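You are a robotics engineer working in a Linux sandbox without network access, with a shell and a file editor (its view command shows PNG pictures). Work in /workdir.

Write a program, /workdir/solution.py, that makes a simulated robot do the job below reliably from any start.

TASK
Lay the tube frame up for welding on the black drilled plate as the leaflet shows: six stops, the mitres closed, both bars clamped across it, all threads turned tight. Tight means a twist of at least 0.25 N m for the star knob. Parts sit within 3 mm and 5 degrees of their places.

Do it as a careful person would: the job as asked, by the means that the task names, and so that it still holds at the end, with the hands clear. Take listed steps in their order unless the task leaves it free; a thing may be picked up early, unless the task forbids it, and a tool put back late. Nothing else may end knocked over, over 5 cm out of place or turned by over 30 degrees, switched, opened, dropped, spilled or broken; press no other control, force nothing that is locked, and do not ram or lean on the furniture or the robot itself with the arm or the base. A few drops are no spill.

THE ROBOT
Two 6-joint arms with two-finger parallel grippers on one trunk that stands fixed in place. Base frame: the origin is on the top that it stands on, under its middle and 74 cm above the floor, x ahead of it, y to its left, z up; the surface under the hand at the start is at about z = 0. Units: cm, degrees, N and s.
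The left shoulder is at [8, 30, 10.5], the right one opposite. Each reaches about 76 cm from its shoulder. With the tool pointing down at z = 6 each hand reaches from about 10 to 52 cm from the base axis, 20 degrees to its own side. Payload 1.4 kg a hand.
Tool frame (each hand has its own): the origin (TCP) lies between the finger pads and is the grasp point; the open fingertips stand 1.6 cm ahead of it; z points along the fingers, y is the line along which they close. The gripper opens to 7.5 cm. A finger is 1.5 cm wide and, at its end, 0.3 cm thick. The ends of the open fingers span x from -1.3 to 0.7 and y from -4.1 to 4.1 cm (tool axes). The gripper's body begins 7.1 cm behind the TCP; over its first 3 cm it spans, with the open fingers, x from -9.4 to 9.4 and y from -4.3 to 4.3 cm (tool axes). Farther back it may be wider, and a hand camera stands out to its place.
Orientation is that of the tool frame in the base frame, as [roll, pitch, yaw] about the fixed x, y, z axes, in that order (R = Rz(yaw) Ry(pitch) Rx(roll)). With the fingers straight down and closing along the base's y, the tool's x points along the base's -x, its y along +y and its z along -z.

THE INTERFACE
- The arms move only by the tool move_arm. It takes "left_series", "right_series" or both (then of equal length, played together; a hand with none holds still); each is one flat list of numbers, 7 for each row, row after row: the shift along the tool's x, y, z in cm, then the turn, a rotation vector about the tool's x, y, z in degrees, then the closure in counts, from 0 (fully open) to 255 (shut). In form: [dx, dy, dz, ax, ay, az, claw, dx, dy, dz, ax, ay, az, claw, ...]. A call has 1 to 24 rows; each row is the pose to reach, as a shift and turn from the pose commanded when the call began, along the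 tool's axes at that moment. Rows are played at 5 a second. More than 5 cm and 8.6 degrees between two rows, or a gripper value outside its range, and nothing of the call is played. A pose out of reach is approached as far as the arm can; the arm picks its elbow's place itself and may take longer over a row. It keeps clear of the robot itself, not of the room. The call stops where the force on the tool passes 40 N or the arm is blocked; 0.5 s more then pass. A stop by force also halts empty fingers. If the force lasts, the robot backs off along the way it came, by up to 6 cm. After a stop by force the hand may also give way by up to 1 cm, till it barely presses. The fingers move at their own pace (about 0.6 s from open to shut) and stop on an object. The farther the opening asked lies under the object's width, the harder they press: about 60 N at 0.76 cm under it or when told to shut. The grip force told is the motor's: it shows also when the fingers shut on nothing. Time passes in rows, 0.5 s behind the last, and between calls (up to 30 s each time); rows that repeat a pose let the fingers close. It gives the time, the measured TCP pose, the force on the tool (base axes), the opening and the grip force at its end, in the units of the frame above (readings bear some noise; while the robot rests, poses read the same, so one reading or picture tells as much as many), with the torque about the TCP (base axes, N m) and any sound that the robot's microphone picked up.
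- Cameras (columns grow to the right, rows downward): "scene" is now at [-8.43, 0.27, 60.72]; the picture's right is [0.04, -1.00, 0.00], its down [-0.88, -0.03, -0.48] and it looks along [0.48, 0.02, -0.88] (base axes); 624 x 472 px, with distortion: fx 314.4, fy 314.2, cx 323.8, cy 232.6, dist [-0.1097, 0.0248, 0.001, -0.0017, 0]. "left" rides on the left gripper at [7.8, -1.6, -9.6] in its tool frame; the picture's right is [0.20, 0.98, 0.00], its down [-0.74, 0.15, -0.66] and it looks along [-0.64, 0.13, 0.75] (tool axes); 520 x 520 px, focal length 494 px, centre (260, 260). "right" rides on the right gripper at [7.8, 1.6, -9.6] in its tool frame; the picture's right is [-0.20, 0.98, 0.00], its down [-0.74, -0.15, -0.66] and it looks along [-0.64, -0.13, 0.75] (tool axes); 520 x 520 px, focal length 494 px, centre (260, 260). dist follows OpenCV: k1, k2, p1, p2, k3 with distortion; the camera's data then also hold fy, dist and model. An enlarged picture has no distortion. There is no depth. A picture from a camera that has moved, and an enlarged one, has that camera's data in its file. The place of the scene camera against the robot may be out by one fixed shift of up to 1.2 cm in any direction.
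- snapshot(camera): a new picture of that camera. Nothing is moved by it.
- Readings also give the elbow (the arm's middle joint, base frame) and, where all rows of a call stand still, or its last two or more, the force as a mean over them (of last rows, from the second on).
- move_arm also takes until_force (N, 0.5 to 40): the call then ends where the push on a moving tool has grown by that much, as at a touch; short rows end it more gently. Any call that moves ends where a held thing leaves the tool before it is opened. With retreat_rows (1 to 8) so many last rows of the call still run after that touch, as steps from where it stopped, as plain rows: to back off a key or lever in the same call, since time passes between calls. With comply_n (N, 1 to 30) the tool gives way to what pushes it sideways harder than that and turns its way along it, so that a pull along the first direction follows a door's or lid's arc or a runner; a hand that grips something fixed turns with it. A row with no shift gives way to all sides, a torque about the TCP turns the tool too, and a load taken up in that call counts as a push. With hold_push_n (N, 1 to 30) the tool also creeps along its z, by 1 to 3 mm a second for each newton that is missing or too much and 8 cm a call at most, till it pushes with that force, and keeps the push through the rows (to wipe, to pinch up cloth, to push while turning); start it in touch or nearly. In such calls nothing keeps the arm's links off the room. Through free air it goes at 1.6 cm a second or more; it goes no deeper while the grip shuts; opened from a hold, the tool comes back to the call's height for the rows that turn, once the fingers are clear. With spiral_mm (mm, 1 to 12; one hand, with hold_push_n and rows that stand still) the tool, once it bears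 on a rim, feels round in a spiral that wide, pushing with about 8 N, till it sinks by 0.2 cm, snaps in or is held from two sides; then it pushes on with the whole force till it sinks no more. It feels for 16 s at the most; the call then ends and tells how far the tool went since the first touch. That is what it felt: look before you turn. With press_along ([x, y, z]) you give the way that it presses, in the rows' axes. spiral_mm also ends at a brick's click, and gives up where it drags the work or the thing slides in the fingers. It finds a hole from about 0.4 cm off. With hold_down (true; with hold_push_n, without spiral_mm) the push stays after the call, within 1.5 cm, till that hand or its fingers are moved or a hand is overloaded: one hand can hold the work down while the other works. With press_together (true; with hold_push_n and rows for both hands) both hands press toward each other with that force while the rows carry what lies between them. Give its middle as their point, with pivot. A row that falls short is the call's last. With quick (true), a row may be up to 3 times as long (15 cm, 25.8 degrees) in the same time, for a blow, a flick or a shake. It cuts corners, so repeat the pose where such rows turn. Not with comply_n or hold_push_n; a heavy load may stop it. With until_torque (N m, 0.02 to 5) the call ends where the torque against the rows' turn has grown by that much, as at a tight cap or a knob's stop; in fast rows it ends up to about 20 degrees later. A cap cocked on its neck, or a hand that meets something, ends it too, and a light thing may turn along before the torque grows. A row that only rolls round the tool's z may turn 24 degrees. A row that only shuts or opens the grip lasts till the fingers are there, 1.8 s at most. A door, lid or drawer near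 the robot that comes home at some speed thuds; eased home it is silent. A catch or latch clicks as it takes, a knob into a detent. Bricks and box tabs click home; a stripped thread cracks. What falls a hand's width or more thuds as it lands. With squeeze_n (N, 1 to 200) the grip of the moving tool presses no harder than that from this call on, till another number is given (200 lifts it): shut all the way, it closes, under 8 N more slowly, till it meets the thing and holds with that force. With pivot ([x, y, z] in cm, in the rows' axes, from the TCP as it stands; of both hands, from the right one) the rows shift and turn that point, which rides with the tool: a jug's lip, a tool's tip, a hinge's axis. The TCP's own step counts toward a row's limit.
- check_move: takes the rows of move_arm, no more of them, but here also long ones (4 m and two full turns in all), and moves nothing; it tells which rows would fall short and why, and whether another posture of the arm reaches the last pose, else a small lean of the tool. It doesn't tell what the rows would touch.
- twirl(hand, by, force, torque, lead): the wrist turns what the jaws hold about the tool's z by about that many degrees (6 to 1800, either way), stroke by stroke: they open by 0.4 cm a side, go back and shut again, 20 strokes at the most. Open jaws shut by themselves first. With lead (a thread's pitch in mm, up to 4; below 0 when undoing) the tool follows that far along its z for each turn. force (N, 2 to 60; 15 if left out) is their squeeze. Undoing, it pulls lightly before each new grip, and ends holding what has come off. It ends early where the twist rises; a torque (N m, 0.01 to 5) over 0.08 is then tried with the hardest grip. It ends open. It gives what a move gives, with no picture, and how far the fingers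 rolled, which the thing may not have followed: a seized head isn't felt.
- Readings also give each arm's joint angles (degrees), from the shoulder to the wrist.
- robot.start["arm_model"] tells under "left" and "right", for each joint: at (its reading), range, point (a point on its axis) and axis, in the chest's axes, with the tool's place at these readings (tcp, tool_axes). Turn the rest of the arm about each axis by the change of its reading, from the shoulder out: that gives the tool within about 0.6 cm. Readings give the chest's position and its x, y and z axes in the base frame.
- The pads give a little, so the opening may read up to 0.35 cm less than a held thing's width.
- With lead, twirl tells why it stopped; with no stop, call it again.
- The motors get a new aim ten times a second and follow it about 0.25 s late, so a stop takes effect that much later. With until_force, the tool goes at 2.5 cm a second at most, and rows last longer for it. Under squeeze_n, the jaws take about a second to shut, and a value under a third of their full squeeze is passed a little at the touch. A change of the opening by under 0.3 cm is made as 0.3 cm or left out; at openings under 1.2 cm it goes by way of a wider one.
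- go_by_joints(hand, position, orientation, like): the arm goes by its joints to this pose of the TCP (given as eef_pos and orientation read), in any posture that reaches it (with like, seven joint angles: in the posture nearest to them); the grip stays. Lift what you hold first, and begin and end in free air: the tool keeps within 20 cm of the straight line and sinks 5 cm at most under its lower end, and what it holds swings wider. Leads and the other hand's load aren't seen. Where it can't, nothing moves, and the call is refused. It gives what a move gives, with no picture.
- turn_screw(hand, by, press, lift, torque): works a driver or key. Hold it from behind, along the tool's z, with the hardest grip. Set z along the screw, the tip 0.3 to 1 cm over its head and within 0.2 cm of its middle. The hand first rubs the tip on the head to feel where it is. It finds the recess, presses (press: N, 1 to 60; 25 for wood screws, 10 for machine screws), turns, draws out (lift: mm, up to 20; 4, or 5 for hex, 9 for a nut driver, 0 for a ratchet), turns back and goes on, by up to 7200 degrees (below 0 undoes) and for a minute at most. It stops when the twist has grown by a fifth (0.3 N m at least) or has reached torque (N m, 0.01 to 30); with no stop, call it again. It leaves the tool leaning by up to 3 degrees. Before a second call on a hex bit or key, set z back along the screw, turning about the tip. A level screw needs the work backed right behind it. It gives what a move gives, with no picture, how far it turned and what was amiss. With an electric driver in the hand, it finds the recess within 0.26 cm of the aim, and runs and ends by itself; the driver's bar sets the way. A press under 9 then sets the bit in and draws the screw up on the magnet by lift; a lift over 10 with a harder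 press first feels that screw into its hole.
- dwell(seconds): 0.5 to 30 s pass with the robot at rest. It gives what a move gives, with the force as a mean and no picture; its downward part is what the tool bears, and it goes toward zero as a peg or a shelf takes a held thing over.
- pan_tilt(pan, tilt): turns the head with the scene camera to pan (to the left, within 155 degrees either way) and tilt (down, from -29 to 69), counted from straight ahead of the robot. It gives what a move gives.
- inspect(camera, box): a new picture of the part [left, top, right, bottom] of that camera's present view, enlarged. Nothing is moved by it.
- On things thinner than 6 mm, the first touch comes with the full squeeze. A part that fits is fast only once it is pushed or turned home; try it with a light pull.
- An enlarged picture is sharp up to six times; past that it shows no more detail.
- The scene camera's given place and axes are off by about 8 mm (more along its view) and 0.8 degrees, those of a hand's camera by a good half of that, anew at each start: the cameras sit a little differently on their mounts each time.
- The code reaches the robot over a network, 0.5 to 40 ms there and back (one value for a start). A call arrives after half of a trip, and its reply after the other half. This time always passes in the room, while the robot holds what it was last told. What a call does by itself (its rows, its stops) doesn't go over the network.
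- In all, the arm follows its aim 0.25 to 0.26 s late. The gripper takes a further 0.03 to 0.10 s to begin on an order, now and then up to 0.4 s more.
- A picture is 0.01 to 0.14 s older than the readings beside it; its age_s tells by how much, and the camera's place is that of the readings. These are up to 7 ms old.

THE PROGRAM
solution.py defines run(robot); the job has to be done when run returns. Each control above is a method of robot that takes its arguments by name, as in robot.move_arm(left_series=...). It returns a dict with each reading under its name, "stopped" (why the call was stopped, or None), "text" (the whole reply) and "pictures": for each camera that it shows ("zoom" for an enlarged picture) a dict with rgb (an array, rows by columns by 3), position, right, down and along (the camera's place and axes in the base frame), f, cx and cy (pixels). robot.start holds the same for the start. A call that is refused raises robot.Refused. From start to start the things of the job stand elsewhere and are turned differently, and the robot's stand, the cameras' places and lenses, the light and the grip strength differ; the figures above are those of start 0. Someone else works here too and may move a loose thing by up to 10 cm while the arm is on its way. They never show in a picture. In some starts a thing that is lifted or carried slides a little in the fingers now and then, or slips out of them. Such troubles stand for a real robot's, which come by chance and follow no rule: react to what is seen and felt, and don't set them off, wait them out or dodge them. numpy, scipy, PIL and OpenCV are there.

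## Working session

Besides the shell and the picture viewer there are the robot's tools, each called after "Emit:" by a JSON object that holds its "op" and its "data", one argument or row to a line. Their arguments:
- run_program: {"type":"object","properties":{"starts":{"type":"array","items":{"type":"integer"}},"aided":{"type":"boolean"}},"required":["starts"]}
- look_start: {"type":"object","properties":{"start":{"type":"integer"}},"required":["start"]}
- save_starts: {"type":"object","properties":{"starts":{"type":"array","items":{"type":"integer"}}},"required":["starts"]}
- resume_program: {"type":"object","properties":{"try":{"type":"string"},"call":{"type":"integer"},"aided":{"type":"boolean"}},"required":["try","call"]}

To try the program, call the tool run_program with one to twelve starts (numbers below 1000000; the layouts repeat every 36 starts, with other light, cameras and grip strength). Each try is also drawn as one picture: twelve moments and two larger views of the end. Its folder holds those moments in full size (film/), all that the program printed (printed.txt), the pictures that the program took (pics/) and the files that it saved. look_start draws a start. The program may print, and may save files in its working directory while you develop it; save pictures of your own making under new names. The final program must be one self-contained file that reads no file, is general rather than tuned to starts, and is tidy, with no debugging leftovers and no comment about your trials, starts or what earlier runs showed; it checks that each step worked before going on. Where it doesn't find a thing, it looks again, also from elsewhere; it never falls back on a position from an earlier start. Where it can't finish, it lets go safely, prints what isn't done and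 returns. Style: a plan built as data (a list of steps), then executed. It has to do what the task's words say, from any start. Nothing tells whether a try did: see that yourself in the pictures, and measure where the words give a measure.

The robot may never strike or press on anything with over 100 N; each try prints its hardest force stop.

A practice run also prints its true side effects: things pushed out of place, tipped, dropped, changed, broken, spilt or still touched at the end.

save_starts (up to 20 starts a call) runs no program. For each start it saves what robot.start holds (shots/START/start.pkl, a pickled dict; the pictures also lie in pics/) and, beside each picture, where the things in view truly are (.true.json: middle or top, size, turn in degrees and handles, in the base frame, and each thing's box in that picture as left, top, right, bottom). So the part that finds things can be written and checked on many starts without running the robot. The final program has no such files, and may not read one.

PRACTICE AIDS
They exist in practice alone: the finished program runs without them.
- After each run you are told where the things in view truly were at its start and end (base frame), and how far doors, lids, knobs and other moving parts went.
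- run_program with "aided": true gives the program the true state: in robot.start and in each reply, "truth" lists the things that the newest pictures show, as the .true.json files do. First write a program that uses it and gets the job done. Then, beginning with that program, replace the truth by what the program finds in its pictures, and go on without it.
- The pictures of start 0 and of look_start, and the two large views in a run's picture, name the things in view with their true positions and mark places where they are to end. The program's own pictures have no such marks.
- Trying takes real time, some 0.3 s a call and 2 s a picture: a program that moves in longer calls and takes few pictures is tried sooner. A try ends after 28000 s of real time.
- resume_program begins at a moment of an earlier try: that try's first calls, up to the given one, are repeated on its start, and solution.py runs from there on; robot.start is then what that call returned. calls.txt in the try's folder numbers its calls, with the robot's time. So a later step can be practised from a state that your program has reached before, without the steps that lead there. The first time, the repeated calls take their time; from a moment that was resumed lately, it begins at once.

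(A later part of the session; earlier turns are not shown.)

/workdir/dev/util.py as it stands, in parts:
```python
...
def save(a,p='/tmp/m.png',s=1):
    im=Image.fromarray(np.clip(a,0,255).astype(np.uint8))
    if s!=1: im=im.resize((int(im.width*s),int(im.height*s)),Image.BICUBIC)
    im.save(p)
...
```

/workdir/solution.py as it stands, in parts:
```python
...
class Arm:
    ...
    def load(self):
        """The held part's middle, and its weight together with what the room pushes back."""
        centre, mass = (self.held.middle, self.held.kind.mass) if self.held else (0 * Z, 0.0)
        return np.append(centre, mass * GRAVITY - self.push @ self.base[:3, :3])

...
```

View /tmp/ends.png

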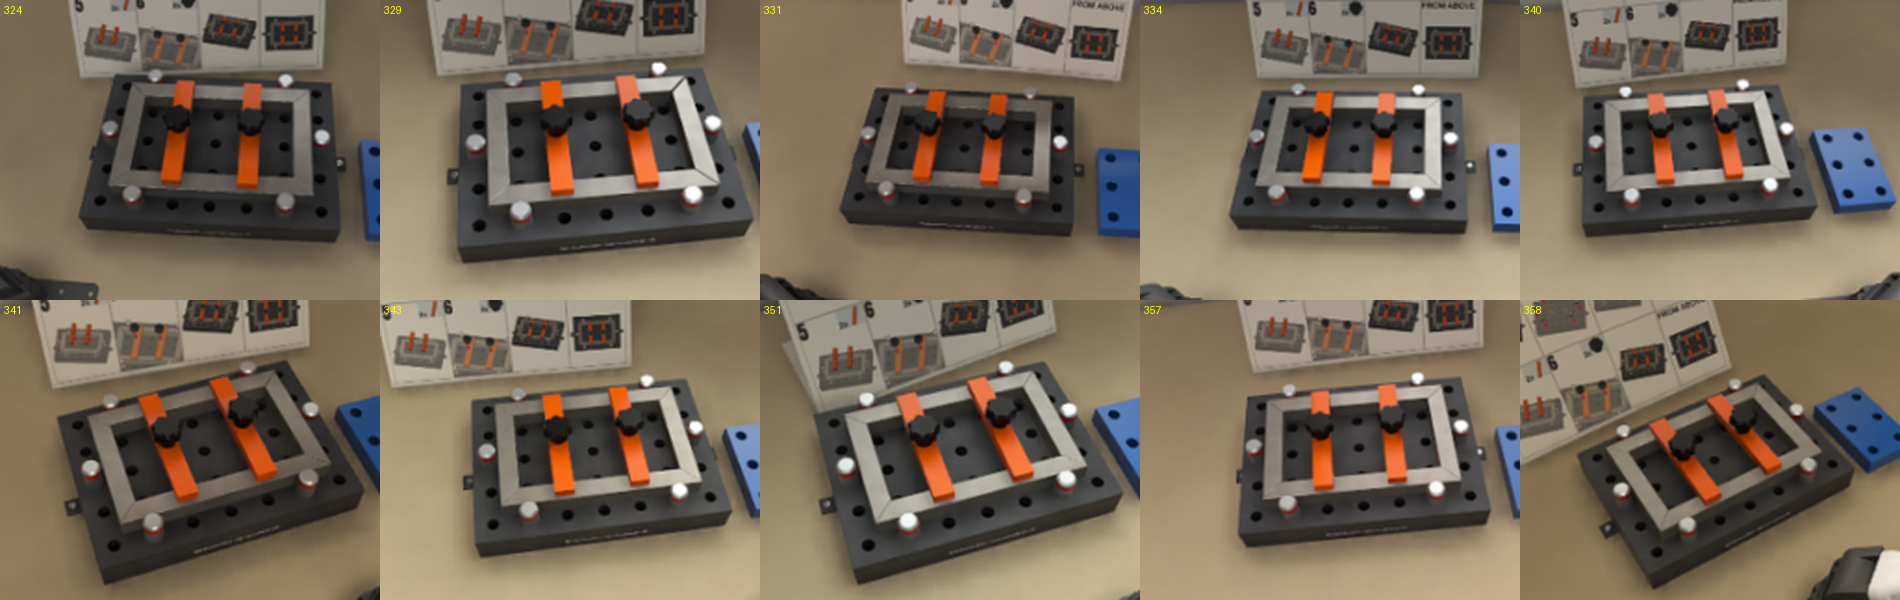

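View /workdir/runs/057_start343/film.png

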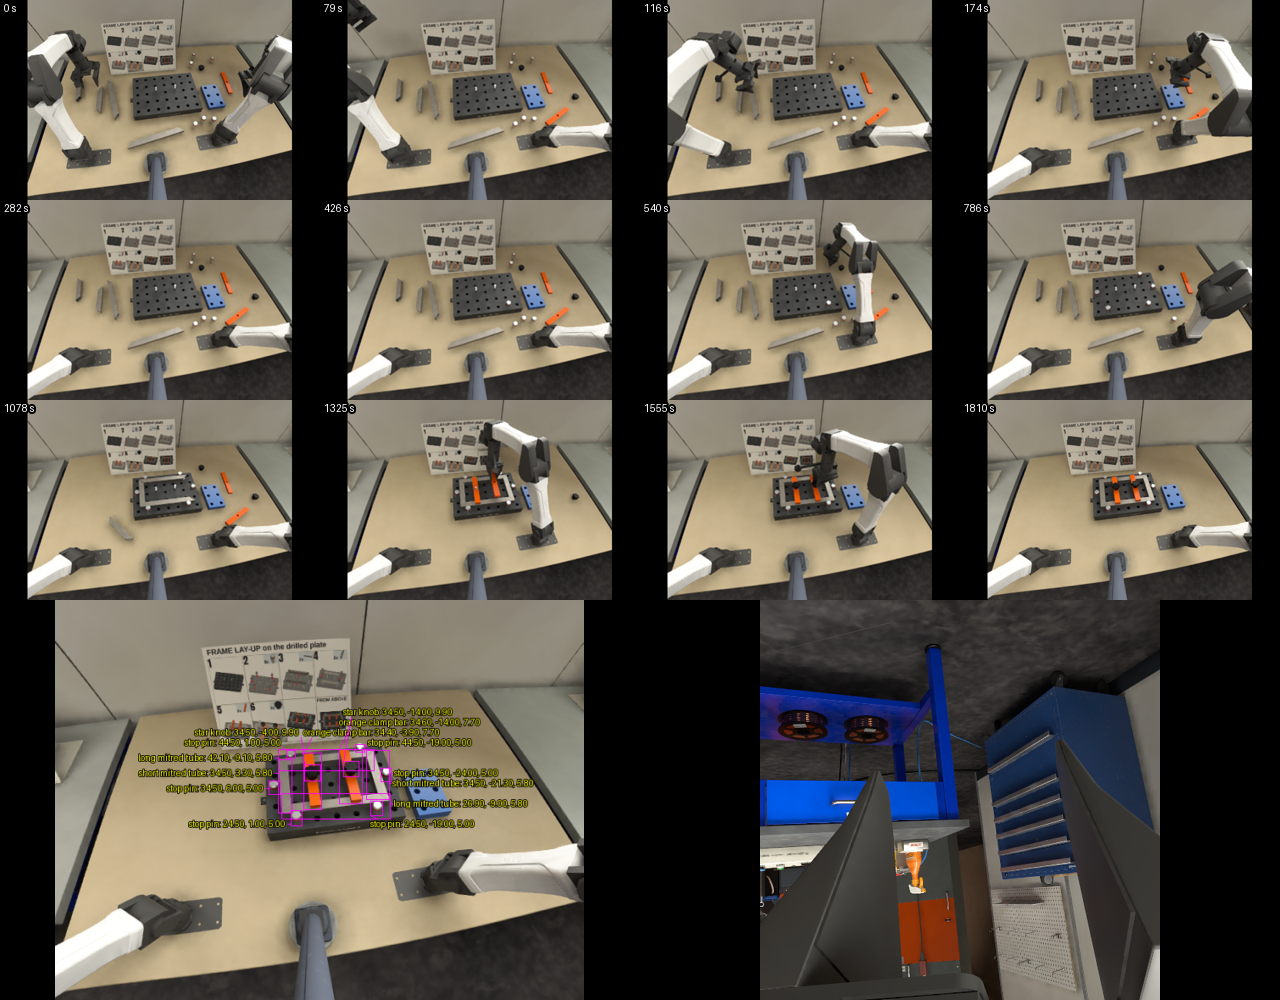

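```bash
cd /workdir/runs; python3 - <<'E'
from PIL import Image, ImageDraw
import glob,os,json
fs=[f for f in sorted(glob.glob('057_start343/pics/*.png')) if 92<=int(os.path.basename(f)[:3])<=262 and 'right' in f]
print(len(fs))
W=6
im=Image.new('RGB',(W*260,((len(fs)+W-1)//W)*260))
for k,f in enumerate(fs):
    t=Image.open(f).convert('RGB').resize((260,260)); ImageDraw.Draw(t).text((4,4),os.path.basename(f),fill=(255,255,0))
    im.paste(t,((k%W)*260,(k//W)*260))
    j=f[:-4]+'.json'
    if os.path.exists(j):
        d=json.load(open(j)); print(os.path.basename(f),[round(v,1) for v in d['position']],[round(v,2) for v in d['along']])
im.save('/tmp/m343.png'); print(im.size)
E
grep -n "def hover" -A42 ../solution.py; grep -n "def get_clear" -A30 ../solution.py; grep -n "def rise" -A22 ../solution.py
```

```text
22
092_right.png [17.4, 5.0, 19.3] [0.56, -0.7, -0.44]
096_right.png [49.4, -23.9, 17.7] [-0.31, 0.91, -0.27]
098_right.png [20.9, -29.4, 31.2] [0.18, 0.6, -0.78]
101_right.png [31.7, -24.6, 22.4] [0.64, 0.12, -0.76]
103_right.png [23.6, -22.0, 26.0] [0.52, 0.05, -0.85]
105_right.png [25.0, -18.8, 24.4] [0.15, 0.68, -0.72]
108_right.png [20.2, -42.2, 22.4] [0.44, 0.81, -0.38]
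112_right.png [44.5, -24.2, 18.6] [0.79, -0.37, -0.5]
140_right.png [56.2, -17.6, 18.2] [0.4, -0.78, -0.48]
166_right.png [44.3, -41.0, 17.0] [0.88, -0.38, -0.29]
170_right.png [47.5, -41.7, 10.0] [0.88, -0.37, -0.29]
174_right.png [47.5, -41.9, 10.2] [0.89, -0.37, -0.28]
178_right.png [19.1, -28.0, 18.5] [0.41, 0.85, -0.32]
180_right.png [19.4, -27.7, 14.8] [0.42, 0.85, -0.33]
187_right.png [19.0, -27.8, 18.2] [0.41, 0.85, -0.34]
191_right.png [48.8, -32.7, 17.2] [0.96, -0.13, -0.26]
242_right.png [52.1, -43.4, 17.5] [0.46, 0.82, -0.34]
246_right.png [50.7, -39.6, 10.6] [0.41, 0.83, -0.37]
252_right.png [11.6, 2.4, 18.6] [0.93, 0.14, -0.35]
254_right.png [12.0, 2.3, 15.2] [0.91, 0.14, -0.38]
256_right.png [11.8, 2.4, 15.5] [0.92, 0.14, -0.37]
262_right.png [11.6, 2.1, 19.0] [0.92, 0.14, -0.36]
(1560, 1040)
2199:def hover(bench, arm, tool, heights, back=0.0):
2200-    """Travels to the first of these heights over a pose where the arm has room; back draws the hand away from it too."""
2201-    aways = [way_out(tool) - share * back * tool[:3, 2] * (1, 1, 0) * (tool[2, 0] < 0) for share in (1, 0)]
2202-    postures = arm.joints_near(np.array([shifted(tool, height * away) for away in aways for height in heights]))
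2203-    postures = postures[joint_room(postures) > 0]
2204-    if not len(postures):
2205-        raise Setback(f"the {arm.side} hand cannot get over its aim")
2206-    bench.travel(arm, postures[np.minimum(arm.clearances(postures, bench.tall_solids(arm)).min(1), 1.5).argmax()])
2207-
2208-
2209-def rise(arm, height, stride=1.0):
2210-    """Lifts the hand straight off, as far toward that height as the arm reaches."""
2211-    tool = arm.tool
2212-    goals = np.array([shifted(tool, way_out(tool) * height * share) for share in np.linspace(1, 0.1, 10)])
2213-    try:
2214-        arm.slide(goals[(joint_room(arm.joints_near(goals)) > 0).argmax()], stride)
2215-    except Barred:
2216-        if height_over(arm, tool) < 0.6 * height:
2217-            raise
2218-
2219-
2220-def get_clear(arm, height):
2221-    """Lifts the hand off; where the robot's guard against meeting itself bars that, it goes up at a slant."""
2222-    with suppress(Barred):
2223-        return rise(arm, height)
2224-    for slant in sorted(ring(1, 0, 8), key=lambda slant: -slant @ arm.base[:3, 0]):
2225-        path = arm.joints_near(np.array([shifted(arm.tool, out * slant + up * Z) for out, up in ((2, 0.5), (3.5, height))]))
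2226-        if joint_room(path).min() > 0 and arm.allows(path):
2227-            return arm.follow(path)
2228-
2229-
2230-def lies_otherwise(bench, part, view):
2231-    """The best fit, resting in any way, of a part that a view does not bear out well; none where nothing fits."""
2232-    point = apply(part.frame, anchor_of(part.kind))
2233-    relief = relief_of(other for other in bench.parts() if other is not part)
2234-    rivals = strays_at(view, part.kind, point, heading(part.frame[:3, 0]), relief)
2235-    return max((rival for rival in rivals if rival.seen > 0.15), key=lambda rival: rival.support + 0.2 * rival.colour, default=None)
2236-
2237-
2238-def refind(bench, arm, part):
2239-    """Looks at a loose part from the hand and gives the motion by which its place has been put right."""
2240-    view = arm.look(bench.solids([part]))
2241-    trials = [refit(trial, view, window) for trial in spins_of(part) for window in (0.0, 0.7, 1.5)]
2220:def get_clear(arm, height):
2221-    """Lifts the hand off; where the robot's guard against meeting itself bars that, it goes up at a slant."""
2222-    with suppress(Barred):
2223-        return rise(arm, height)
2224-    for slant in sorted(ring(1, 0, 8), key=lambda slant: -slant @ arm.base[:3, 0]):
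2225-        path = arm.joints_near(np.array([shifted(arm.tool, out * slant + up * Z) for out, up in ((2, 0.5), (3.5, height))]))
2226-        if joint_room(path).min() > 0 and arm.allows(path):
2227-            return arm.follow(path)
2228-
2229-
2230-def lies_otherwise(bench, part, view):
2231-    """The best fit, resting in any way, of a part that a view does not bear out well; none where nothing fits."""
2232-    point = apply(part.frame, anchor_of(part.kind))
2233-    relief = relief_of(other for other in bench.parts() if other is not part)
2234-    rivals = strays_at(view, part.kind, point, heading(part.frame[:3, 0]), relief)
2235-    return max((rival for rival in rivals if rival.seen > 0.15), key=lambda rival: rival.support + 0.2 * rival.colour, default=None)
2236-
2237-
2238-def refind(bench, arm, part):
2239-    """Looks at a loose part from the hand and gives the motion by which its place has been put right."""
2240-    view = arm.look(bench.solids([part]))
2241-    trials = [refit(trial, view, window) for trial in spins_of(part) for window in (0.0, 0.7, 1.5)]
2242-    found = max(trials, key=lambda fit: fit.support + 0.15 * (fit.colour + fit.ends) - 0.05 * norm(fit.middle - part.middle))
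2243-    if found.seen < 0.15:
2244-        return np.eye(4)
2245-    other = sized(found, view)
2246-    if other.kind is not part.kind and part in bench.loose:
2247-        bench.loose.remove(part)
2248-        bench.enrol([other])
2249-        raise Barred(f"what was taken for a {part.kind.name} is a {other.kind.name}")
2250-    other = bench.disturbed and part in bench.loose and found.support < 0.8 and lies_otherwise(bench, part, view)
2209:def rise(arm, height, stride=1.0):
2210-    """Lifts the hand straight off, as far toward that height as the arm reaches."""
2211-    tool = arm.tool
2212-    goals = np.array([shifted(tool, way_out(tool) * height * share) for share in np.linspace(1, 0.1, 10)])
2213-    try:
2214-        arm.slide(goals[(joint_room(arm.joints_near(goals)) > 0).argmax()], stride)
2215-    except Barred:
2216-        if height_over(arm, tool) < 0.6 * height:
2217-            raise
2218-
2219-
2220-def get_clear(arm, height):
2221-    """Lifts the hand off; where the robot's guard against meeting itself bars that, it goes up at a slant."""
2222-    with suppress(Barred):
2223-        return rise(arm, height)
2224-    for slant in sorted(ring(1, 0, 8), key=lambda slant: -slant @ arm.base[:3, 0]):
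2225-        path = arm.joints_near(np.array([shifted(arm.tool, out * slant + up * Z) for out, up in ((2, 0.5), (3.5, height))]))
2226-        if joint_room(path).min() > 0 and arm.allows(path):
2227-            return arm.follow(path)
2228-
2229-
2230-def lies_otherwise(bench, part, view):
2231-    """The best fit, resting in any way, of a part that a view does not bear out well; none where nothing fits."""
```

View /tmp/m343.png

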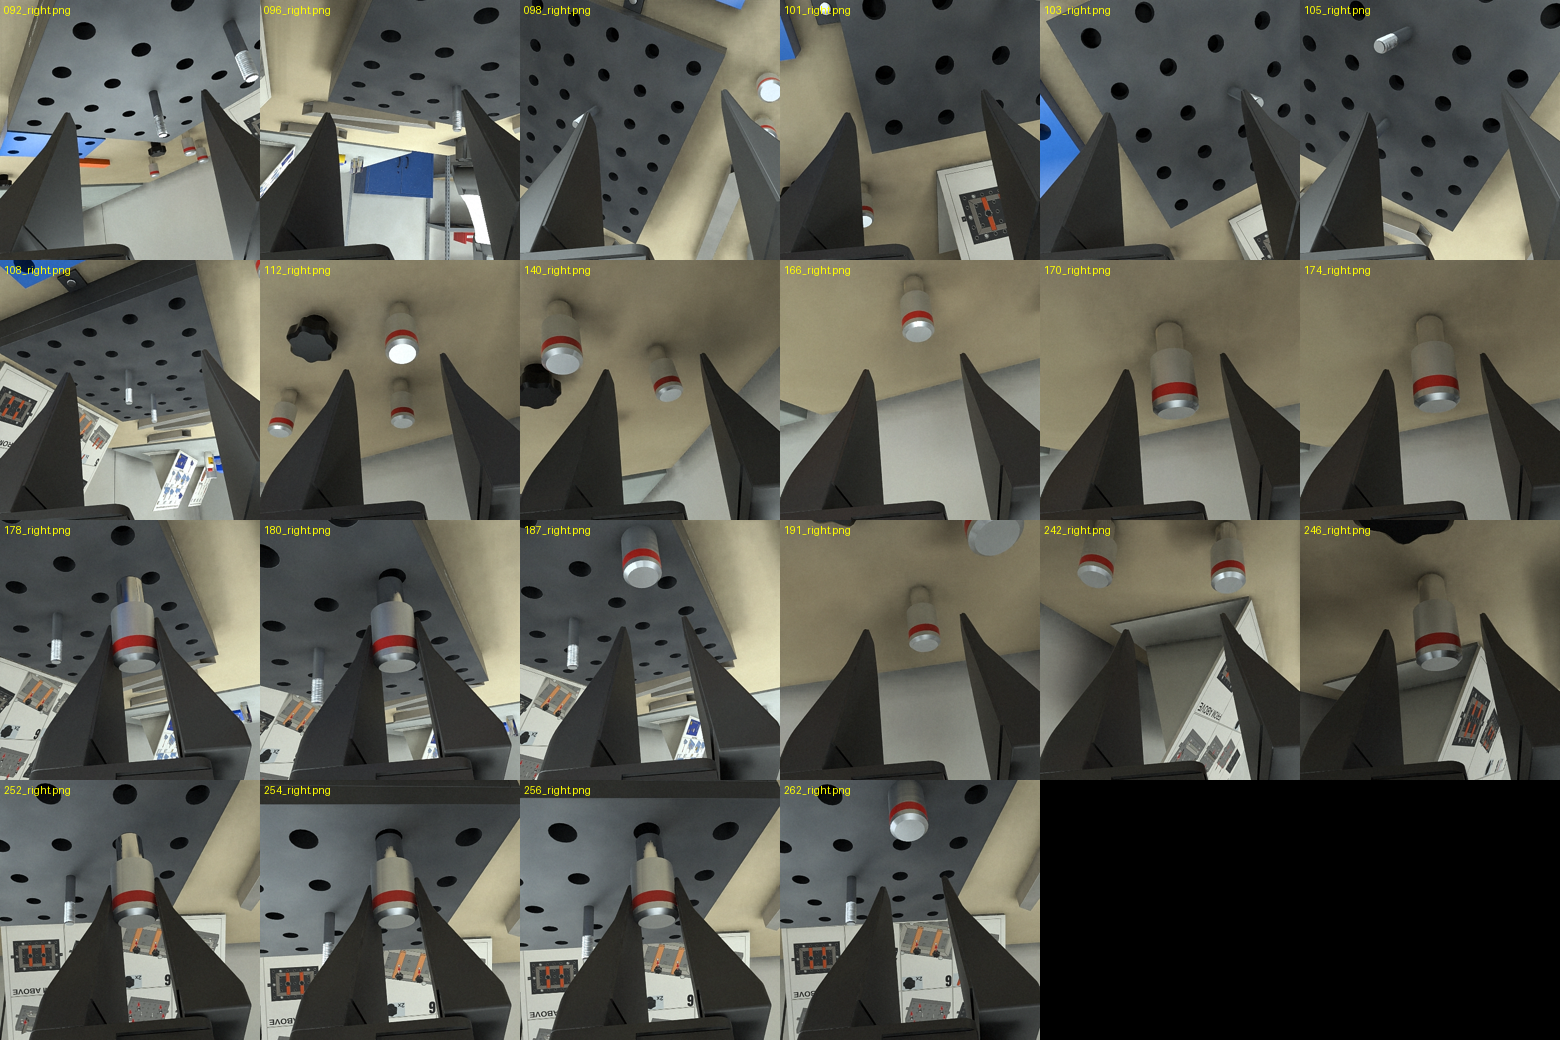

